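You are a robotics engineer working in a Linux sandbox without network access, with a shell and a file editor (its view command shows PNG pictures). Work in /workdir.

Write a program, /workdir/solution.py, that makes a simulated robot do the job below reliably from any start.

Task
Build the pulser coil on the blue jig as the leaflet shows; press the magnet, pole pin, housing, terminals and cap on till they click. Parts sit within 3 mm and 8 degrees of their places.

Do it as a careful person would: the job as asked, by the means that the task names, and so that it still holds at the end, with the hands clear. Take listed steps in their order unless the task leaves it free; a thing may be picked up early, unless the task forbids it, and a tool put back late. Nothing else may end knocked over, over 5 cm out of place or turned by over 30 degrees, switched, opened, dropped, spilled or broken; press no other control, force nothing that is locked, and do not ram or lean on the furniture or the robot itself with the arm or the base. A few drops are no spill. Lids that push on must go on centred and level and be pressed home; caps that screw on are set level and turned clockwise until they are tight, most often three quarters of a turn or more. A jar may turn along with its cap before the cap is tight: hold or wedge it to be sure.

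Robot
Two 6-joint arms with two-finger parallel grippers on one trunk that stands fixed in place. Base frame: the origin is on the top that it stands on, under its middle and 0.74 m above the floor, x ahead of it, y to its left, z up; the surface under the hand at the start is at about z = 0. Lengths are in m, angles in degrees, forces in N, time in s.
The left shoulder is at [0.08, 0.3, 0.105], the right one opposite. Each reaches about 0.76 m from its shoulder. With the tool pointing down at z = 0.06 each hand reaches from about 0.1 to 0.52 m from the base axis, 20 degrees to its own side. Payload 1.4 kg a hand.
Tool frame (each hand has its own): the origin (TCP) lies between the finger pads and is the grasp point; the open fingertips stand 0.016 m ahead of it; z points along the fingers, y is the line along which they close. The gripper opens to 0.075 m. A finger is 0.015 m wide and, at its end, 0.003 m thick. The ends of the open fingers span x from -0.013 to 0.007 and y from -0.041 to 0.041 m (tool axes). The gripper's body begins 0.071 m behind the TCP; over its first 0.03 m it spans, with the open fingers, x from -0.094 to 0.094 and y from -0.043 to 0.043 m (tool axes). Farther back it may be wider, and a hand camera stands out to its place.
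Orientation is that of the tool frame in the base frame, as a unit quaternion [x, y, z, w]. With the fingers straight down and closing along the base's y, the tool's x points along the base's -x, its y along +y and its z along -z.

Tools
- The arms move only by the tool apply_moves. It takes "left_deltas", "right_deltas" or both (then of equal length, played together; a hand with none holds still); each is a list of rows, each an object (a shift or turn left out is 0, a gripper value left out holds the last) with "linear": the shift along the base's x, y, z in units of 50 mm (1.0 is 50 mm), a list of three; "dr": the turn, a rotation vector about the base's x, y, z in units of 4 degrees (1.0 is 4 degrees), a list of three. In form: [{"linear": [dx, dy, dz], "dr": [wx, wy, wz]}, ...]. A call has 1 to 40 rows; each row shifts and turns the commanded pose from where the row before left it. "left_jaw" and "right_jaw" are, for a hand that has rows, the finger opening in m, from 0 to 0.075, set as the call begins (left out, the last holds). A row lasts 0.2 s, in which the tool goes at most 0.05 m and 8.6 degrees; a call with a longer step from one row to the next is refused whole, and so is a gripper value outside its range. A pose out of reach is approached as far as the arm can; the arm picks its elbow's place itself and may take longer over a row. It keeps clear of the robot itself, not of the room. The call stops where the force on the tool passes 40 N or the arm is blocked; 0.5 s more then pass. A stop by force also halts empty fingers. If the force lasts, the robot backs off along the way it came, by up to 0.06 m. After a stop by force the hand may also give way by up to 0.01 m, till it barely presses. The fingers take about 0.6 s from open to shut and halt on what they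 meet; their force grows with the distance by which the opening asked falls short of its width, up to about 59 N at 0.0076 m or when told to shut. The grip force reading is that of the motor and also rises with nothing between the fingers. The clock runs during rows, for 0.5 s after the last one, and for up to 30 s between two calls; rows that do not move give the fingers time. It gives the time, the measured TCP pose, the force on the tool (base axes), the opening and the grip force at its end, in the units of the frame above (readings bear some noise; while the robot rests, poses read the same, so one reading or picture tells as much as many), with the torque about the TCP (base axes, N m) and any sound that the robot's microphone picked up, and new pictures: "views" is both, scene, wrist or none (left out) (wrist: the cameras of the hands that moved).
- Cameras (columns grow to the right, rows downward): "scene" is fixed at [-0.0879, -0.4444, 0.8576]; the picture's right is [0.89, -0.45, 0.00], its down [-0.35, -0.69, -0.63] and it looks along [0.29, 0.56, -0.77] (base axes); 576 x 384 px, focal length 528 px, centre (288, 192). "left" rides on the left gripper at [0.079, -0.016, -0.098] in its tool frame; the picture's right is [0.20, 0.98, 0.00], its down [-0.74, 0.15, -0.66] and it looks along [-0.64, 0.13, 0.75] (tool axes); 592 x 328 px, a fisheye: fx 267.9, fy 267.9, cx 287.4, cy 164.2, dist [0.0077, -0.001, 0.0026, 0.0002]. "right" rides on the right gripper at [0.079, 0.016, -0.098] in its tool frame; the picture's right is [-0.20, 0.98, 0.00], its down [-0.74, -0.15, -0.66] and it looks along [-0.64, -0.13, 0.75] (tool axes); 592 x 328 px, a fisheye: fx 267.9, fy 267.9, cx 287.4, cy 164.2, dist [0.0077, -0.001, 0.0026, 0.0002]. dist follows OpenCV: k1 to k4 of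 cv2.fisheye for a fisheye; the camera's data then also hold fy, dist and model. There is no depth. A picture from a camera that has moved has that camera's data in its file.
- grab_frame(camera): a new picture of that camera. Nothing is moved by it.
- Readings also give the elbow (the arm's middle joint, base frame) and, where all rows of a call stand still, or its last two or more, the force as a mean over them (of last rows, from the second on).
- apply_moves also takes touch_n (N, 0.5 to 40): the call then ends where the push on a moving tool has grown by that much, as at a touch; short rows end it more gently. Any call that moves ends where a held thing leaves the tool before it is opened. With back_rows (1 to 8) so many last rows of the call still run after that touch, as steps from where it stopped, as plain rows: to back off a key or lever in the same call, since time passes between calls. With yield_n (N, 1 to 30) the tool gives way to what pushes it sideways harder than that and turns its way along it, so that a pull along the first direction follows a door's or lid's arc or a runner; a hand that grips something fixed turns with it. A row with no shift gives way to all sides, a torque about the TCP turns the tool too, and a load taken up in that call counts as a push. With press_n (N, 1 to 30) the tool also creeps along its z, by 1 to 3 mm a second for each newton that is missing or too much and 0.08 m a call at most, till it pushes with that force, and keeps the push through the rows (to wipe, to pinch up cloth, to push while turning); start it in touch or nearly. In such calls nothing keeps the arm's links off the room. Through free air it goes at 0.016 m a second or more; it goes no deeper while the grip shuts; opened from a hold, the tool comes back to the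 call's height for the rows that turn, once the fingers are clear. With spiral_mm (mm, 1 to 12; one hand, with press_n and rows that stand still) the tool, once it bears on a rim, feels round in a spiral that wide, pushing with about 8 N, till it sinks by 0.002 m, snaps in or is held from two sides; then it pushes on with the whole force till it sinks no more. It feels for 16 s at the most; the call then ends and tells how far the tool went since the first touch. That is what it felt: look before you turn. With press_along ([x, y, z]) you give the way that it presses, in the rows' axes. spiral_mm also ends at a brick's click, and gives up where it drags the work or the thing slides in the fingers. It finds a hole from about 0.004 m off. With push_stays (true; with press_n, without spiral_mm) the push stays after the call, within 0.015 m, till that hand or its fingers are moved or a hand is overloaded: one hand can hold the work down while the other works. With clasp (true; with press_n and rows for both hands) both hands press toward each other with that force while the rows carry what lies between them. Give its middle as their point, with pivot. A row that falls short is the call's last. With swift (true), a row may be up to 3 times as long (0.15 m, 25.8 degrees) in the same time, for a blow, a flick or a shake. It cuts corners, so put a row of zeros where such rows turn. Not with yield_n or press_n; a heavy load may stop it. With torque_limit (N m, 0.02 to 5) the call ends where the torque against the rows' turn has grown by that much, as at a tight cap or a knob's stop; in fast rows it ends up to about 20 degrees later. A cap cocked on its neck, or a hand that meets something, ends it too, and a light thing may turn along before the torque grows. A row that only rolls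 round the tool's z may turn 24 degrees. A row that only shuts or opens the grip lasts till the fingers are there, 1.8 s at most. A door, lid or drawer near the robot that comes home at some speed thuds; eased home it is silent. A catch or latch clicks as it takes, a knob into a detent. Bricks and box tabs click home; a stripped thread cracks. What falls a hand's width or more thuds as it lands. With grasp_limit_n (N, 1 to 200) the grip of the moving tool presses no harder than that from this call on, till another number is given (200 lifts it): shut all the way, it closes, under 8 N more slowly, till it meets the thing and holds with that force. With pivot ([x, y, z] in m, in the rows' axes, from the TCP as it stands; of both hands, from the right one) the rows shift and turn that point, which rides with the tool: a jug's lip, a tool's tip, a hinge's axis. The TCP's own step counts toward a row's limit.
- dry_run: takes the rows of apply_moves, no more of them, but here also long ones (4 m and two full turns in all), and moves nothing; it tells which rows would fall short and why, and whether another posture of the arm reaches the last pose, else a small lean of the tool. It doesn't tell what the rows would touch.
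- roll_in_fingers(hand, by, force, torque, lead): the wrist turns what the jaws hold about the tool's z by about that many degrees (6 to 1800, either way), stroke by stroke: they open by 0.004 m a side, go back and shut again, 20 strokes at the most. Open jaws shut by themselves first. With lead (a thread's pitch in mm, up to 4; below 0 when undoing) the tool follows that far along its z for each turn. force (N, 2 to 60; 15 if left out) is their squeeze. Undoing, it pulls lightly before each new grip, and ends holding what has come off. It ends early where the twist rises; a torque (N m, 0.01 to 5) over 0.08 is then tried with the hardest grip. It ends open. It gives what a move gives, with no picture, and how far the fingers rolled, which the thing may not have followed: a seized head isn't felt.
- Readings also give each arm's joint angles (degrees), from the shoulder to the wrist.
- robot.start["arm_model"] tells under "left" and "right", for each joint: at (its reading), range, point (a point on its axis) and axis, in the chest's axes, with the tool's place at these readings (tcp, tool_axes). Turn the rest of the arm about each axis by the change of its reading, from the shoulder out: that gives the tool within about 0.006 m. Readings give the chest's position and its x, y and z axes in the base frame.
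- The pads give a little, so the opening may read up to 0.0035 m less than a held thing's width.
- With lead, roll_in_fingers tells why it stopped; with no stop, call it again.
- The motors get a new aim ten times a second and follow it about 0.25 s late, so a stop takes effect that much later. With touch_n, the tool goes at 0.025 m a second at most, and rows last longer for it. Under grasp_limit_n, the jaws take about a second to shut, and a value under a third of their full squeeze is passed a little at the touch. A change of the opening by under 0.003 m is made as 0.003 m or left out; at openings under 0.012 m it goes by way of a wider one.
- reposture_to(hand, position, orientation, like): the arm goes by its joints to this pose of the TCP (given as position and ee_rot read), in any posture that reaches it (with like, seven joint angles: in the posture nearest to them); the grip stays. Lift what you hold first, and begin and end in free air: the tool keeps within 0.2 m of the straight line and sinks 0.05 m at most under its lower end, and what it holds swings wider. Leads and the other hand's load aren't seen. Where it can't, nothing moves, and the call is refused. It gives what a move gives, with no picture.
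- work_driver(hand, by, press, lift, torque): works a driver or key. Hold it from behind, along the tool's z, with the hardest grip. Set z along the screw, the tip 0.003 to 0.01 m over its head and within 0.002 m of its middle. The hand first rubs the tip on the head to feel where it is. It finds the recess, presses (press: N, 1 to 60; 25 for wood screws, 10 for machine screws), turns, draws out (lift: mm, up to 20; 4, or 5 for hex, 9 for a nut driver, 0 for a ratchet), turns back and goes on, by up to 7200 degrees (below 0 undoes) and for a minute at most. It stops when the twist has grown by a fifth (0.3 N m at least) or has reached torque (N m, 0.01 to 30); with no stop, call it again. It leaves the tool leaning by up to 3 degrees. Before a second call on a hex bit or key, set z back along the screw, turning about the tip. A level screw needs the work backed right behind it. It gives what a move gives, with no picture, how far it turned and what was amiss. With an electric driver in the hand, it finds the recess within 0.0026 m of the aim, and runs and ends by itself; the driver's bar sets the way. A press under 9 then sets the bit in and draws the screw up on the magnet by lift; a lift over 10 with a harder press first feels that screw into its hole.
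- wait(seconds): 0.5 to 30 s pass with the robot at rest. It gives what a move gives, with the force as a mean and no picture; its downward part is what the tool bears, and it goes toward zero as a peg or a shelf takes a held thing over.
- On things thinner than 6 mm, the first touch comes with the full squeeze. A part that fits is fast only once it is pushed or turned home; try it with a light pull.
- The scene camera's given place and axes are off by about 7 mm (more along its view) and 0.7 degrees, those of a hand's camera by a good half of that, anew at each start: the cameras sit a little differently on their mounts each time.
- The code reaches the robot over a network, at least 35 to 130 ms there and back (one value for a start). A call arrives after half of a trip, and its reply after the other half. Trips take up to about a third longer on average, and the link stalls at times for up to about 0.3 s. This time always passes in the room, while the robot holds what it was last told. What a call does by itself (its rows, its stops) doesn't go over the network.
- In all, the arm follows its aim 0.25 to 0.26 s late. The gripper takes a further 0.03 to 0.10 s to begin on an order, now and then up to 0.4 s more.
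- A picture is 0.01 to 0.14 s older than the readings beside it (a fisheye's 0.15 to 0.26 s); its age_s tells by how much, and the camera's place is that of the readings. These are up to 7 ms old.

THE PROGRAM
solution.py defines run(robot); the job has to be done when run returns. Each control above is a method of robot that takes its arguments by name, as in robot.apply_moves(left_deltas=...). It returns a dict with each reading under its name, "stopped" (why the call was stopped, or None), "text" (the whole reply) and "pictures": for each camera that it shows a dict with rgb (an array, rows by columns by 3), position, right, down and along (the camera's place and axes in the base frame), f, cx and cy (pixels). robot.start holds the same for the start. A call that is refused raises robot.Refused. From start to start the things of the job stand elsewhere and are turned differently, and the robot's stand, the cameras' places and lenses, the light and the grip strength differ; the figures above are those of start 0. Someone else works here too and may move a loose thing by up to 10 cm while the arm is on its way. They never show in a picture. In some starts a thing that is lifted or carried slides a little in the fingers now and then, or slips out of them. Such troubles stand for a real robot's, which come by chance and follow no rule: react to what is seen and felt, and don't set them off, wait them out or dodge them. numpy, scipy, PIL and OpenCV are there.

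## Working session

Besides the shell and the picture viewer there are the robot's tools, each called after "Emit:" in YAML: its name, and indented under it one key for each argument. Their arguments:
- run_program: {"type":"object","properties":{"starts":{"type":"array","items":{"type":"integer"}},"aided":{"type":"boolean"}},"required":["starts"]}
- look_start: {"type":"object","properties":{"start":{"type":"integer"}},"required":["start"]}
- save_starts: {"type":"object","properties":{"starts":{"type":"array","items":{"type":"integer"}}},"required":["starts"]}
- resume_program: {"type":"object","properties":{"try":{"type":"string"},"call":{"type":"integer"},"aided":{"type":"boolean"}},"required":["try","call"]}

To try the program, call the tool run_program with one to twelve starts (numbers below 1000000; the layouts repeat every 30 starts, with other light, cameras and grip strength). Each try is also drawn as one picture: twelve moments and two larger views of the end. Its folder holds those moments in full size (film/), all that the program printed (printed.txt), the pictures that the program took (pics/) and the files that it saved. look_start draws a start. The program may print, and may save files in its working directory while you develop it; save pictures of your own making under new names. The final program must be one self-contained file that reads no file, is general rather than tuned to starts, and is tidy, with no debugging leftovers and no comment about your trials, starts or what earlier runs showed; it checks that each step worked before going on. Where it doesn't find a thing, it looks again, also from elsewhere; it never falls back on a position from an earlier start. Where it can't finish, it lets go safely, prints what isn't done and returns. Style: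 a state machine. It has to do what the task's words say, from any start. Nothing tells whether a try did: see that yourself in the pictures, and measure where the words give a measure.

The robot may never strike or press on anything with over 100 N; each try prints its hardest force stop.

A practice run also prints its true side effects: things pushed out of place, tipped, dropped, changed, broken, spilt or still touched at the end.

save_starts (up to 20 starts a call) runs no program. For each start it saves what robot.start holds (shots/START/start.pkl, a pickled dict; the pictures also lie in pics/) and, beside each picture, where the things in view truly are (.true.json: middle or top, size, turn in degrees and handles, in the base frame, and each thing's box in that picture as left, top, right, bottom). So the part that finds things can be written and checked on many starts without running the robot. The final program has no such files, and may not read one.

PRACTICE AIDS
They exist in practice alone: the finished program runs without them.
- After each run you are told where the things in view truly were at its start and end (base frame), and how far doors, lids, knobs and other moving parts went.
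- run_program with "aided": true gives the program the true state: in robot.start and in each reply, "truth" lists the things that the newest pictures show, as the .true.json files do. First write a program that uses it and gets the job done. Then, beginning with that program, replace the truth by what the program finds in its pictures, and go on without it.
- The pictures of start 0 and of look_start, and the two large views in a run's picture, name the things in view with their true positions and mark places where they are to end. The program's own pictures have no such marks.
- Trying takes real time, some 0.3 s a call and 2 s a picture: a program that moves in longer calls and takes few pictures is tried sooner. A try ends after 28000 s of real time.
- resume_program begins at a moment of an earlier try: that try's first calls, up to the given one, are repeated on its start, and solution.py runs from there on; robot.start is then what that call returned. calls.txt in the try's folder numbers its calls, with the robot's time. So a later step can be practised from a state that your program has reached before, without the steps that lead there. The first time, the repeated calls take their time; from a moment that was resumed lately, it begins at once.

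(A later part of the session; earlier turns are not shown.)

```bash
cd /workdir && ls && wc -l src/* && dev/s 020_start110
```

```text
bak
dev
pics
runs
shots
solution.py
src
start0
tmp
  160 src/a_geometry.py
  327 src/b_vision.py
  137 src/c_things.py
  109 src/d_belief.py
  218 src/e_arm.py
  163 src/f_cell.py
  315 src/g_find.py
  158 src/h_plan.py
  451 src/i_job.py
 2038 total
0:N 7:P 15:TAMP housing 23:P 31:TAMP housing 41:P 49:G 67:C 74:N 82:P 90:TAMP housing 97:P 105:TAMP housing 114:P 122:G 138:C 144:N 154:P 162:TAMP housing 171:P 179:TAMP housing 191:P 199:G 217:C 223:N 233:P 241:TAMP housing 252:P 260:TAMP housing 271:P 279:G 299:C 306:N 313:P 321:TAMP housing 332:P 340:TAMP housing 351:P 359:G 374:C 380:N 392:P 400:TAMP housing 415:P 423:TAMP housing 435:P 443:G 460:C 466:N 479:P 487:TAMP housing 495:P 503:TAMP housing 514:P 522:G 542:C 549:N 559:P 567:TAMP housing 578:P 586:TAMP housing 599:P 607:G 627! the left arm was stopped 632:G 649:C 654:N 662:P 670:TAMP housing 680:P 688:TAMP housing 696:P 704:G 724:C 731:N 741:P 749:TAMP housing 761:P 769:TAMP housing 777:P 785:G 801:C 808:N 815:P 823:TAMP housing 831:P 839:TAMP housing 850:P 858:FINISH housing 
```

```bash
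cd /workdir && cat src/e_arm.py src/i_job.py
```

```text
# -------------------------------------------------------------------------------- the arms

class Setback(Exception):
    """A step didn't work out."""


class Link:
    """The robot, its latest reply, and how many parts it has heard click home and not pop out."""

    def __init__(self, robot):
        self.robot, self.reply, self.clicks = robot, robot.start, 0

    def call(self, control, **arguments):
        try:
            reply = getattr(self.robot, control)(**arguments)
        except self.robot.Refused as refusal:
            raise Setback(f"the robot refused: {refusal}") from refusal
        heard = " ".join(line for line in reply["text"].splitlines() if line.startswith("heard"))
        self.clicks += heard.count("snap") - heard.count("pop")
        if control in ("apply_moves", "reposture_to"):
            self.reply = reply
        return reply


class Arm:
    """One arm. Its methods take and give true poses; only aim and reading are the motors' own."""

    PLAY = np.array([0.15, 0.04, 0.04, 0.2, 0.15, 0.15]) * DEG
    HANDY = 0.23  # a distance from the shoulder where the hand is in nobody's way
    STIFFNESS = np.array([80, 80, 80, 10, 10, 10])  # N m for each radian

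    def __init__(self, name, link, belief):
        self.name, self.link, self.belief = name, link, belief
        self.chain = Chain(link.reply["arm_model"][name], np.array(link.reply["chest position"]))
        self.side = np.sign(self.chain.foot[1])
        self.keys = self.offsets, self.play, self.bend = [(name, k) for k in ("offsets", "play", "bend")]
        belief.reset(self.offsets, np.array([1.2, 1.0, 1.2, 2.5, 1.2, 3.0]) * DEG)
        belief.reset(self.play, self.PLAY)
        belief.reset(self.bend, spread(1.5, 0.4))
        self.aim, self.give, self.stopped = self.reading, 0.0, False
        self.joints = self.chain.solve(self.reading)
        mount = inverse(self.reading) @ View(link.reply["pictures"][name]).pose
        self.camera = Thing(belief, mount, spread(3.2, 0.25), carrier=self)
        self.fingers = Thing(belief, np.eye(4), spread(0.01, 0.01), self.finger_shape(), self)
        self.held = None

    def value(self, what):
        return np.array(self.link.reply[f"{self.name}_{what}"])

    @property
    def reading(self):
        return pose(self.value("position"), Rotation.from_quat(self.value("ee_rot")).as_matrix())

    @property
    def opening(self):
        return float(self.value("gripper_width"))

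    @property
    def force(self):
        return self.value("ft_force")

    def finger_shape(self):
        return finger_shape(round(self.opening / MM, 1))

    def points(self):
        return hand_points(round(self.opening / MM), round(self.opening / MM))

    def pose(self):
        joints = self.joints + self.belief[self.offsets] + self.belief[self.play]
        return shifted(shifted(self.chain.forward(joints), self.belief[self.bend]), UP * self.give)

    def motor_joints(self, goal):
        joints = self.chain.solve(shifted(goal, -self.belief[self.bend]))
        return None if joints is None else joints - self.belief[self.offsets] - self.belief[self.play]

    def room(self, goal):
        return self.chain.room(self.motor_joints(goal))

    def within_reach(self, goal):
        """The goal, turned as little as the joints need: away from the shoulder, or to an easier pose."""
        out = bearing(goal[:3, 3] - self.chain.foot)
        axes = np.cross(towards(out), UP), unit(gap(goal, hand_pose(goal[:3, 3], out, 30 * DEG))[3:])
        for angle, axis in product(np.arange(0, 90, 2) * DEG, axes):
            turned = shifted(goal, np.r_[0, 0, 0, axis * angle])
            if self.room(turned) > 2.5 * DEG:
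                return turned
        raise Setback(f"the {self.name} hand can't reach {goal[:3, 3].round(3)}")

    def aim_for(self, goal):
        joints = self.motor_joints(goal)
        if self.chain.room(joints) < 0:
            raise Setback(f"the {self.name} hand can't reach {goal[:3, 3].round(3)}")
        return self.chain.forward(joints)

    def rows(self, aims, pace):
        """The steps that lead through these aims, at most pace a row."""
        steps, last = [], self.aim
        for aim in aims:
            step = gap(last, aim)
            count = int(max(norm(step[:3]) / pace, norm(step[3:]) / (8 * DEG))) + 1
            steps += [step / count] * count
            last = aim
        return steps

    def deltas(self, steps):
        return {f"{self.name}_deltas": [{"linear": (s[:3] / 0.05).tolist(), "dr": (s[3:] / (4 * DEG)).tolist()}
                                        for s in steps]}

    def send(self, aims, pace=0.03, rest=0, jaw=None, **options):
        """Lead the motors through these aims."""
        steps = self.rows(aims, pace) + [np.zeros(6)] * rest
        if jaw is not None:
            options[f"{self.name}_jaw"] = float(np.clip(jaw, 0, 0.075))
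        for first in range(0, len(steps), 40):
            reply = self.drive("apply_moves", **self.deltas(steps[first:first + 40]), **options)
            if reply["stopped"] or "out of reach" in reply["text"] or "now the measured" in reply["text"]:
                self.aim, self.give, self.stopped = self.reading, 0.0, True
                raise Setback(f"the {self.name} arm was stopped")
        self.aim = [self.aim, *aims][-1]
        self.give = np.interp(self.lag / MM, (3, 8, 45), (0, 0.7, 2.6)) * MM  # of the links, unseen by the motors

    def drive(self, control, **arguments):
        """The farther the joints go, the less still holds of their play and the links' bend."""
        before, reply = self.reading, self.link.call(control, **arguments)
        joints = self.chain.solve(self.reading, self.value("joint angles")[Chain.MOVING] * DEG)
        moved = gap(before, self.reading)
        way = norm(moved[:3]) + 0.15 * norm(moved[3:])
        self.belief.fade(self.play, np.exp(-0.005 - way / 0.06 - np.abs(joints - self.joints) / (1.5 * DEG)))
        self.belief.fade(self.bend, np.exp(-way / 0.5))
        self.joints = joints
        self.fingers.shape = self.finger_shape()
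        return reply

    def move(self, goals, **options):
        self.send([self.aim_for(goal) for goal in goals], **options)

    def nudge(self, step, **options):
        self.send([shifted(self.aim, step)], **options)

    def settle(self, goal, within, tries=6):
        """Creep up to a nearby goal against the joints' friction, but not against a hindrance."""
        for _ in range(tries):
            error = gap(self.pose(), goal)
            if norm(error[:3]) < within and norm(error[3:]) < 0.8 * DEG or self.lag > 9 * MM and error[2] < 0:
                return
            self.nudge(error * np.repeat([0.8, 0.5], 3), pace=0.004, rest=1)

    @property
    def lag(self):
        """How far the motors aim below the tool; it tells how hard the hand bears down."""
        return self.reading[2, 3] - self.aim[2, 3]

    def lower(self, most):
        """Go down, by this much at most, till the hand bears lightly on something."""
        lowest = self.reading[2, 3] - most
        while self.reading[2, 3] > lowest:
            before = self.reading[2, 3]
            self.nudge(-UP * (7.5 * MM - min(self.lag, 5.5 * MM)), pace=0.002)
            if before - self.reading[2, 3] < 0.8 * MM and (self.force[2] > 2.2 or self.lag > 10 * MM):
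                return True
        return False

    def wobble(self):
        """Rock the hand a little to all sides."""
        tilts = [(towards(a) + UP * np.sin(1.5 * a)) * 3 * DEG for a in np.arange(24) * 30 * DEG]
        self.send([shifted(self.aim, np.r_[0, 0, 0, tilt]) for tilt in tilts] + [self.aim], rest=1)

    def push(self, joints, point, force):
        """Aim the soft joints beyond these angles, so that the hand presses straight down at point."""
        load = -UP * force
        torques = self.chain.motion(joints)[1] @ np.r_[load, np.cross(point - self.pose()[:3, 3], load)]
        self.send([self.chain.forward(joints + torques / self.STIFFNESS)], pace=0.004, rest=1)

    def set_jaw(self, opening):
        self.send([], rest=3, jaw=opening)

    def lift(self, height):
        """Go straight up. After a stop only a move by the joints tells the motors' aim again."""
        goal = self.within_reach(shifted(self.pose(), UP * height))
        if self.stopped:
            with suppress(Setback):
                aim = self.aim_for(goal)
                self.drive("reposture_to", hand=self.name, like=self.value("joint angles").tolist(),
                           position=aim[:3, 3].tolist(), orientation=Rotation.from_matrix(aim[:3, :3]).as_quat().tolist())
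                self.stopped = bool(self.link.reply["stopped"])
                self.aim = self.reading if self.stopped else aim
        self.move([goal], pace=0.006)

    def route(self, goal, height, tucked=False):
        """Poses that lead straight up, round the shoulder at this height, and down to the goal.
        Tucked, the arm swings at a handy length."""
        def polar(a):
            out = (a[:3, 3] - self.chain.foot)[:2]
            twist = turn_vector(hand_pose(0 * UP, bearing(out))[:3, :3].T @ a[:3, :3])
            return np.r_[bearing(out), norm(out), a[2, 3], twist]

        def cartesian(p):
            position = self.chain.foot + [p[1] * np.cos(p[0]), p[1] * np.sin(p[0]), p[2]]
            return hand_pose(position, p[0]) @ pose(rotation=turn(p[3:]))

        corners = np.array([polar(a) for a in (self.pose(), self.pose(), goal, goal)])
        corners[1:3, 2] = np.maximum(corners[1:3, 2], height)
        if tucked:
            corners = corners[[0, 1, 1, 2, 2, 3]]
            corners[2:4, 1] = self.HANDY
        poses = []
        for a, b in zip(corners, corners[1:]):
            count = int(np.ceil(norm((b - a) * [0.3, 1, 1, 0.2, 0.2, 0.2]) / 0.026))
            poses += [cartesian(p) for p in np.linspace(a, b, count + 1)[1:]]
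        return [self.within_reach(a) for a in poses[:-1]] + [goal]

    def may_follow(self, route):
        """Whether the robot's own check lets the arm go this way, with some room at its end."""
        around = [shifted(route[-1], towards(angle * DEG) * 7 * MM) for angle in (0, 90, 180, 270)]
        aims = [self.aim] + [self.aim_for(a) for a in route[::-len(route) // 36][::-1] + around if self.room(a) > 0]
        reply = self.link.call("dry_run", **self.deltas([gap(a, b) for a, b in zip(aims, aims[1:])]))
        return "would meet" not in reply["text"]

# --------------------------------------------------------------------------------- the job

class State(Enum):
    FIND_JIG = auto()
    CALIBRATE = auto()
    SURVEY = auto()
    INSPECT = auto()
    GRASP = auto()
    SET_DOWN = auto()
    CARRY = auto()
    INSERT = auto()
    PRESS = auto()
    RELEASE = auto()
    CHECK = auto()
    TAMP = auto()
    RECOVER = auto()
    FINISH = auto()
    END = auto()


class Job:
    """The state machine. Each state is the method of its name, which returns the next state."""

    MOST_SETBACKS = 12  # for one step
    MOST_LANDINGS = 28  # in search of a seat
    BRACKET_PLAY = spread((0.8, 0.8, 0.1), (0.1, 0.1, 1.2))
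    CLOSE_LOOKS = (0.17, 10), (0.2, -12), (0.22, 28)  # distance and lean

    def __init__(self, robot):
        self.cell = Cell(robot)
        self.part = self.plan = None
        self.leads, self.visited, self.failed, self.landings = [], [], [], []
        self.setbacks = self.surveys = self.searches = self.carries = self.presses = 0

    def run(self):
        state = State.FIND_JIG
        while state is not State.END:
            try:
                state = getattr(self, state.name.lower())()
            except Setback as setback:
                print(f"{self.kind.name}: {setback}")
                state = self.once_more(State.RECOVER)

    def once_more(self, state):
        self.setbacks += 1
        return state if self.setbacks <= self.MOST_SETBACKS else State.FINISH

    # What the states share

    @property
    def missing(self):
        return [kind for kind, _ in STEPS[len(self.cell.built):]]

    @property
    def kind(self):
        return self.missing[0]

    @property
    def arm(self):
        return self.plan.arm

    @property
    def clicked(self):
        return self.cell.link.clicks > sum(part.kind.clicks for part in self.cell.built)

    @property
    def gripping(self):
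        return -4 * MM < self.arm.opening - self.plan.width < 1.5 * MM

    def check_grip(self):
        if not self.gripping:
            raise Setback("it isn't between the fingers as it should be")

    def seat(self):
        """Where the part of this step belongs."""
        cell = self.cell
        kind, along = STEPS[len(cell.built)]
        base = [cell.jig, *(part for part in cell.built if not part.kind.round)][-1].pose()
        height = cell.jig.position[2] + kind.seat + kind.height / 2
        return pose([*apply(base, AHEAD * along)[:2], height], turn(UP * bearing(base[:3, 0])))

    def off_seat(self):
        return gap(self.seat(), self.part.pose())

    @property
    def sunk(self):
        return self.kind.travel and self.off_seat()[2] < min(0.6 * self.kind.travel, 3.6 * MM)

    def above_seat(self, height):
        """The tool's pose that holds the part this high over its seat."""
        return shifted(self.seat(), UP * height) @ inverse(self.part.local())

    def rests_on_rim(self):
        self.check_grip()
        self.cell.touches(self.part, self.kind.shape.corners, JIG_TOP + self.kind.seat + self.kind.travel)

    def watch(self, carried=False):
        """Look at the work, and at the part in the hand, which may have slid."""
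        cell, arm = self.cell, self.arm
        view = cell.photo(arm)
        cell.sight(arm, view, cell.jig, 0.5)
        if carried:
            cell.sight_carried(arm, view)
        elif arm.held:
            cell.belief.loosen(arm.held, spread((0.2, 0, 0.3), 0))
            cell.sight(arm, view, arm.held, 0.4)
        for part in cell.built:
            if part.kind is BRACKET:
                cell.belief.fade(part, 0.95)
            if not part.kind.round:
                cell.sight(arm, view, part)
        return view

    def let_go(self, opening):
        """Open the fingers and draw them up off the part."""
        arm, part = self.arm, self.part
        if arm.held:
            part.put(part.pose(), spread(1.5, 3))
            arm.held = None
        arm.set_jaw(opening)
        top = apply(part.pose(), part.shape.corners)[:, 2].max()
        arm.lift(max(top - apply(arm.pose(), FINGERTIP)[:, 2].min(), 0) + 12 * MM)

    def expect_part(self):
        """Note that the part should lie about where it was last known to be."""
        self.leads.append(Lead(self.kind, self.part.pose(), 1.0))

    # The states

    def find_jig(self):
        """The scene camera shows the jig; if it doesn't, the hands look for it."""
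        cell = self.cell

        def views():
            if not self.setbacks:
                yield View(cell.link.robot.start["pictures"]["scene"])
< truncated lines 355-375 >
...f not seen:
                        cell.glimpse_jig(arm, view)
                    seen += bool(cell.sight(arm, view, cell.jig, 0.5))
            if seen < 3 - self.setbacks // 2:
                raise Setback(f"the {arm.name} hand doesn't see the jig where it seemed to be")
        return State.SURVEY

    def survey(self):
        """Look over the whole bench for the parts, each time from other places."""
        cell, stations = self.cell, []
        middle = cell.jig.position * [1, 1, 0]
        aside = towards(2.4 * self.surveys) * 0.04 * bool(self.surveys)
        self.surveys += 1
        for arm in cell.arms[::-1]:
            stations += [(arm, middle + aside + [x, y * arm.side, 0], 0.25, lean) for x, y, lean in
                         ((-0.13, 0.06, 5), (0, 0.05, 15), (0.11, 0.06, 22), (0.11, 0.21, 20), (0, 0.23, 8))]
            stations.append((arm, arm.chain.foot + aside + towards(-0.6 * arm.side) * 0.17, 0.23, -12))
        cell.boards, cell.loose, self.leads, self.visited = [], [], [], []
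        finder = Finder(cell, list(cell.look_around(stations)), spread(2.5, 0.5), grid(middle, SURVEYED))
        cell.bench = finder.bench()
        finder.find_boards()
        for kind in sorted(self.missing, key=PLAINEST_FIRST.index):
            leads = finder.leads(kind, 5)
            self.leads += leads[:3 + 2 * self.searches]
            if leads and leads[0].merit > Lead.LIKELY:
                cell.add_loose(kind, leads[0].place)
        return State.INSPECT

    @property
    def enough(self):
        """A doubtful find counts only once the whole bench has been searched for a better one."""
        return Lead.LIKELY * (1 if self.searches else 0.5)

    def best_lead(self):
        leads = [lead for lead in self.leads if lead.kind is self.kind and lead.promise > self.enough]
        return max(leads, key=lambda lead: lead.promise) if leads and len(self.visited) < 8 else None

    def inspect(self):
        """Take a close look at where the next part seems to lie, and at all that lies around it."""
        cell, lead = self.cell, self.best_lead()
        if not lead:
            self.searches += 1
            raise Setback("it isn't in sight")
        point = np.minimum(lead.place[:3, 3], [1, 1, 0.03])
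        self.visited.append(point)
        arms = sorted(cell.arms, key=lambda arm: abs(norm(point - arm.chain.foot) - 0.33))
        stations = [(arm, point, distance, lean, swing + 15 * np.sin(2.4 * self.setbacks))
                    for (distance, lean), arm, swing in product(self.CLOSE_LOOKS, arms, (-25, 25, -55, 55, 0))]
        views = list(islice(cell.look_around(stations), 2 + (self.setbacks > 1)))
        self.leads.remove(lead)
        if not views:
            raise Setback("no hand can get a close look at it")
        finder = Finder(cell, views, spread(1.5, 0.3), grid(point, (0.07, 0.07)))
        for board in cell.boards:
            finder.refit(board, spread((4, 4, 0.1), (0.05, 0.05, 1)))
        finder.lay_out()
        self.leads = [other for other in self.leads if other.kind is not self.kind or not other.near(point, 0.02)]
        older = list(self.leads)
        for found, part in self.take_stock(finder, lead):
            if found.kind is self.kind and found.near(point, 0.03) and found.merit > self.enough:
                self.part = part
                return State.GRASP if found.merit > 0 or lead.inspected or found is self.best_lead() else State.INSPECT
        self.leads = [other for other in self.leads if other not in older or other.kind is not self.kind
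                      or other.merit > min(lead.merit - 0.08, 0)]
        return State.INSPECT

    def take_stock(self, finder, lead):
        """Find anew the parts that lie around a lead. One whose two ends look alike is taken
        not to have turned round."""
        cell, finds = self.cell, []
        stale = [part for part in cell.loose if lead.near(part.position, 0.06)]
        cell.loose = [part for part in cell.loose if part not in stale]
        for kind in sorted(self.missing, key=PLAINEST_FIRST.index):
            leads = finder.leads(kind, 4 if kind is self.kind else 2)
            if found := max(leads, key=lambda each: each.merit + 0.05 * each.near(self.visited[-1], 0.02), default=None):
                if kind in REVERSIBLE and found.place[:3, 2] @ lead.place[:3, 2] < -0.3 and kind is lead.kind:
                    found.place = turned_over(found.place)
                found.inspected = any(found.near(spot, 0.03) for spot in self.visited)
                self.leads.append(found)
                same = [part for part in stale if part.kind is kind and found.near(part.position, 0.02)]
                if found.merit > (Lead.LIKELY if same or kind is self.kind else 0.05):
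                    stale = [part for part in stale if part not in same]
                    finds.append((found, cell.add_loose(kind, found.place)))
        cell.loose += [part for part in stale if part.kind is not self.kind and not self.setbacks]
        return finds

    def grasp(self):
        cell, part = self.cell, self.part
        plan = self.plan = Planner(cell, part, self.seat(), self.failed, self.setbacks).best()
        arm = plan.arm

        def above(height):
            tool = part.pose() @ plan.grip
            return shifted(tool, unit(UP - tool[:3, 1] * tool[2, 1]) * height)

        self.failed.append(above(0))
        rise = apply(part.pose(), part.shape.corners)[:, 2].max() - apply(above(0), FINGERTIP)[:, 2].min()
        cell.go(arm, above(rise + 12 * MM), jaw=plan.opening + 15 * MM)
        if not cell.sight(arm, cell.photo(arm), part):
            raise Setback("it isn't where it was")
        arm.move([above(rise + 3 * MM)], pace=0.005, rest=2, jaw=plan.opening)
        arm.settle(above(rise + 3 * MM), 0.7 * MM, 3)
        arm.nudge(gap(arm.pose(), above(2 * MM)), pace=0.004)
        cell.sight(arm, cell.photo(arm), part)
        if part.kind.round:
            self.feel_floor(above(0))
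        arm.settle(above(0), 0.6 * MM, 5)
        short = gap(above(0), arm.pose())
        if norm(short[:2]) > 3 * MM or short[2] > min(0.6 * rise, 6 * MM):
            raise Setback("the fingers don't get down beside it")
        arm.nudge(UP * max(arm.lag - 5 * MM, 0), rest=7, jaw=0, grasp_limit_n=45)
        if not self.gripping:
            arm.set_jaw(plan.opening)
            raise Setback("the fingers don't get hold of it")
        self.leads = [lead for lead in self.leads if lead.kind is not part.kind or not lead.near(part.position, 0.01)]
        self.visited, self.landings, self.searches, self.carries = [], [], 0, 0
        slip = gap(inverse(plan.grip), inverse(arm.pose()) @ part.pose()) * [1, 0, 1, 0, 1, 0]
        part.put(shifted(inverse(plan.grip if plan.hold is None else plan.hold), slip),
                 spread((0.8, 0.3, 1.2), (0.7, 2, 0.7)), arm)
        cell.loose.remove(part)
        arm.held = part
        arm.lift(0.02)
        self.check_grip()
        return State.SET_DOWN if plan.hold is None else State.CARRY

    def feel_floor(self, tool):
        """Touch the surface beside the part, as pictures tell too little of a small part's distance."""
        cell, arm = self.cell, self.arm
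        floor = self.part.shape.lowest(self.part.pose())
        drop = apply(tool, FINGERTIP)[:, 2].min() - floor
        if cell.risk(shifted(tool, UP * (1.5 * MM - drop)), arm.points(), self.part) < 2.5:
            arm.settle(tool, 1.2 * MM, 2)
            if arm.lower(drop + 7 * MM) and abs(apply(arm.pose(), FINGERTIP)[:, 2].min() - floor - 1.5 * MM) < 5 * MM:
                cell.touches(arm, FINGERTIP, floor)
            arm.nudge(UP * (arm.lag + drop), pace=0.004)

    def set_down(self):
        """Put the part on the bench, to take it anew from there."""
        cell, arm, part = self.cell, self.arm, self.part
        spot = self.plan.spot
        if spot is None:
            spot = Planner(cell, part, self.seat()).put_away(self.plan)
        cell.go(arm, shifted(spot, UP * 8 * MM), pace=0.02)
        arm.lower(20 * MM)
        arm.nudge(UP * (arm.lag - MM), pace=0.004)
        self.let_go(self.plan.width + 20 * MM)
        self.expect_part()
        return self.once_more(State.INSPECT)

    def carry(self):
        """Bring the part over its seat. A small one first touches the rim, which tells its height."""
        cell, arm, kind = self.cell, self.arm, self.kind
        self.carries += 1
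        self.landings, self.presses = [], 0
        across = unit(self.above_seat(0)[:3, 1] * [1, 1, 0])
        aside = across * np.copysign(5 * MM, across @ (cell.jig.position - self.seat()[:3, 3]))
        aside *= kind.round and kind.travel > 0
        cell.go(arm, shifted(self.above_seat(kind.travel + 12 * MM), aside), pace=0.02)
        self.check_grip()
        self.watch(carried=True)
        goal = shifted(self.above_seat(kind.travel + 5 * MM), aside)
        arm.move([goal], pace=0.004, rest=1)
        arm.settle(goal, 1.5 * MM, 2)
        if kind.round and arm.lower(12 * MM):
            self.rests_on_rim()
        self.watch()
        return State.INSERT

    def insert(self):
        """Set the part on its seat. While it lands on a rim, lift it a little and try beside that,
        farther and farther from the middle. The housing is rocked over the bracket's lugs."""
        arm, kind, landings = self.arm, self.kind, self.landings
        if self.clicked:
            return State.PRESS
        if len(landings) == self.MOST_LANDINGS:
            raise Setback("it doesn't go into its seat")
        misses = sum(height < min(landings) + 5 * MM for height in landings)
        aside = towards(2.4 * misses) * np.sqrt(max(misses - 2, 0)) * 0.55 * MM
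        goal = shifted(self.above_seat(self.off_seat()[2] + 2 * MM if landings else kind.travel + 5 * MM), aside)
        lifted = shifted(arm.aim, UP * (arm.lag + 1.5 * MM + goal[2, 3] - arm.pose()[2, 3]))
        arm.send([lifted, shifted(lifted, gap(arm.pose(), goal) * [1, 1, 0, 1, 1, 1] * 0.8)], pace=0.004, rest=1)
        if not landings:
            arm.settle(goal, 0.8 * MM, 2)
        if arm.lower(self.off_seat()[2] + 4 * MM) and kind is PIN:
            self.rests_on_rim()
        if kind is HOUSING and not self.sunk and self.off_seat()[2] < 9 * MM:
            arm.wobble()
            arm.lower(self.off_seat()[2] + 4 * MM)
        landings.append(self.off_seat()[2])
        self.check_grip()
        if self.sunk:
            return State.PRESS
        if len(landings) % 3 == 1 or kind is PIN:
            self.watch()
        if kind.guided or kind.travel and len(landings) < 9:
            return State.INSERT
        return State.PRESS if norm(self.off_seat()[:2] - aside[:2]) < 1.4 * MM else State.INSERT

    def press(self):
        """Push the part down, harder and harder till it clicks."""
        arm, part, kind = self.arm, self.part, self.kind
        joints = arm.joints
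        self.presses += 1
        for force in (10, 17, 23, 29) if kind.clicks else (6,):
            arm.push(joints, part.position, force)
            if self.clicked:
                break
        arm.push(joints, part.position, 1)
        if self.clicked or not arm.held:
            return State.RELEASE
        if self.plan.steep:
            part.place = turned_over(part.place)
            raise Setback("it doesn't click with this end down")
        if self.presses > 5:
            raise Setback("it doesn't click")
        return State.RELEASE if kind.guided or kind is PIN and self.presses > 1 else State.INSERT

    def release(self):
        self.let_go(self.plan.width + 6 * MM)
        return State.CHECK

    def check(self):
        """A part is home once it has clicked or, if it isn't one that clicks, is seen in its seat."""
        cell, part, kind = self.cell, self.part, self.kind
        part.put(self.seat(), spread(0.3, 0.4) if self.clicked else spread(1.5, (3, 3, 0.01 if kind.round else 2)))
        cell.loose.append(part)
        seen = cell.sight(self.arm, self.watch(), part, 0.4)
        seated = seen and norm(self.off_seat()[:3]) < (4 if kind.clicks else 2.8) * MM and tilt_of(part.pose()) < 7 * DEG
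        cell.loose.remove(part)
        if self.clicked or seated and not kind.clicks:
            base = cell.built[0] if cell.built else cell.jig
            part.put(inverse(base.pose()) @ self.seat(), spread(0.3, 0.4) if cell.built else self.BRACKET_PLAY, base)
            cell.built.append(part)
            self.failed, self.setbacks = [], 0
            return State.INSPECT if self.missing else State.FINISH
        if not seated:
            self.expect_part()
            raise Setback("it doesn't sit right")
        if self.presses < 3 and kind is not PIN:
            return State.TAMP
        self.part = cell.add_loose(kind, turned_over(self.seat()) if kind in REVERSIBLE else self.seat())
        return self.once_more(State.GRASP)

    def tamp(self):
        """Press on the part's top with the shut fingertips."""
        cell, arm, kind = self.cell, self.arm, self.kind

        def above(height):
            top = apply(self.seat(), [0 if kind.round else 13 * MM, 0, kind.height / 2 + height])
            return hand_pose(top, bearing(top - arm.chain.foot)) @ pose(-FINGERTIP.mean(0))

        cell.go(arm, above(15 * MM), jaw=0)
        self.watch()
        arm.settle(above(7 * MM), 0.6 * MM)
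        arm.lower(12 * MM)
        return State.PRESS

    def recover(self):
        """Get clear after a setback, and take the step up again from where that is possible."""
        cell = self.cell
        if not cell.bench:
            return State.FIND_JIG
        if self.plan and self.clicked:
            return State.RELEASE
        if self.plan and self.arm.held:
            self.arm.set_jaw(0)
            if self.gripping:
                self.arm.lift(0.015)
                return State.CARRY if self.plan.spot is None and self.carries < 2 and not self.landings else State.SET_DOWN
            self.let_go(self.plan.width + 6 * MM)
            if norm(self.off_seat()[:2]) < 4 * MM:
                return State.CHECK
            self.expect_part()
        for arm in cell.arms:
            if arm.pose()[2, 3] < 0.06:
                arm.lift(0.065 - arm.pose()[2, 3])
        return State.INSPECT if self.best_lead() else State.SURVEY

    def finish(self):
        """Put down what is still held, take the hands away and tell what isn't done."""
        if self.plan and self.arm.held:
            with suppress(Setback):
                self.set_down()
            if self.arm.held:
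                with suppress(Setback):
                    self.arm.lower(0.2)
                    self.let_go(self.plan.width + 10 * MM)
        with suppress(Setback):
            self.cell.park()
        print("Not done: " + ", ".join(kind.name for kind in self.missing) if self.missing else "The coil is built.")
        return State.END


def run(robot):
    Job(robot).run()
```

```bash
cd /workdir && dev/q 020_start110 0 70; grep -n "pop\|snap" runs/020_start110/calls.txt | head -20; ls runs/020_start110 | head; sed -n 135,160p src/i_job.py
```

```text
[0] == INSERT housing
[5] lowered off [-0 -0.1 5.5] F6.3
[6] ## heard: pop
[7] lowered off [1.2 0.9 1.9] F4.
[7] == PRESS housing
[8] push 10 off [1.9 -0 1.1] F9.4
[9] push 17 off [1.3 0.4 1] F15.5
[10] ## heard: snap
[10] push 23 off [1 -0.1 -0.5] F20.3
[11] push 29 off [0.7 -0.4 -1.5] F25.8
[12] push 1 off [0.8 0.6 0.7] F-0.3
[12] == RELEASE housing
[14] == CHECK housing
[15] bracket ok 0.68 at [-0.7 0 21.6] t0.4 true [0 -0 22] 0
[15] housing ok 0.66 at [-0.6 0 38.4] t1.4 true [0 -0 38] 0
[15] == TAMP housing
[18] bracket ok 0.34 at [-0.5 0.4 21.6] t0.4 true [0 -0 22] 0
[23] lowered off [-0.2 -0.1 0.5] F3.8
[23] == PRESS housing
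[24] push 10 off [-0.2 -0.1 0.5] F9.5
[25] push 17 off [-0.2 -0.1 0.5] F16.4
[26] push 23 off [-0.2 -0.1 0.5] F22.6
[27] push 29 off [-0.2 -0.1 0.5] F27.3
[28] push 1 off [-0.2 -0.1 0.5] F0.4
[28] == RELEASE housing
[30] == CHECK housing
[31] bracket ok 0.64 at [-0.1 -0.2 21.6] t0.3 true [0 -0 22] 0
[31] housing ok 0.64 at [-0.1 -0.3 38] t1.4 true [0 -0 38] 0
[31] == TAMP housing
[34] bracket ok 0.35 at [-0 -0.3 21.7] t0.3 true [0 -0 22] 0
[41] lowered off [-0.2 0 0.1] F4.2
[41] == PRESS housing
[42] push 10 off [-0.2 0 0.1] F9.6
[43] push 17 off [-0.2 0 0.1] F17.4
[44] push 23 off [-0.2 0 0.1] F21.7
[45] push 29 off [-0.2 0 0.1] F27.9
[46] push 1 off [-0.2 0 0.1] F2.8
[46] == RELEASE housing
[48] == CHECK housing
[49] bracket ok 0.65 at [-0.2 -0.3 21.7] t0.3 true [0 -1 22] 0
[49] housing ok 0.63 at [-0.4 -0.3 38] t1.4 true [0 -1 38] 0
[49] == GRASP housing
[53] plan left at [342.5 11 37.9] t0 lean 0 heading 0 55 cost 2.02 risk 0.13 seat heading 0
[56] housing ok 0.76 at [-0.9 0.1 37.9] t1.0 true [0 -1 38] 0
[62] housing ok 0.67 at [-1 0 37.8] t1.1 true [0 -1 38] 0
[67] grip 44.40 42.8 
[67] == CARRY housing
[70] housing ok 0.70 at [0.8 -1.5 75.1] t0.6 true [1 -2 76] 1
[70] bracket NO 0.09 at [-0.2 -0.3 21.7] t0.3 true [1 -2 60] 1
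calls.txt
ckpt.pkl
dbg.txt
film
film.png
log.pkl
pics
printed.txt
shots.pkl
solution.py
            if not self.setbacks:
                yield View(cell.link.robot.start["pictures"]["scene"])
            cell.park()
            if self.setbacks % 2 == 0:
                yield View(cell.link.call("grab_frame", camera="scene")["pictures"]["scene"])
            for arm, x in product(cell.arms, (0.25, 0.35)):
                yield cell.look_at(arm, AHEAD * x, 0.25, 15, 5 * self.setbacks)

        for view in filter(None, views()):
            if (place := spot_jig(view)) is not None:
                cell.add_jig(place)
                return State.CALIBRATE
        raise Setback("the jig is nowhere to be seen")

    def calibrate(self):
        """Look at the jig from several sides, to learn where the hands and their cameras truly are."""
        cell = self.cell
        for arm in cell.arms:
            seen = 0
            for station in ((0.23, 12, 0), (0.19, -10, -45), (0.2, 25, -30), (0.19, -5, 40)):
                if view := cell.look_at(arm, cell.jig.position, *station):
                    cell.sight(arm, view, arm.fingers)
                    if not seen:
                        cell.glimpse_jig(arm, view)
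                    seen += bool(cell.sight(arm, view, cell.jig, 0.5))
            if seen < 3 - self.setbacks // 2:
```

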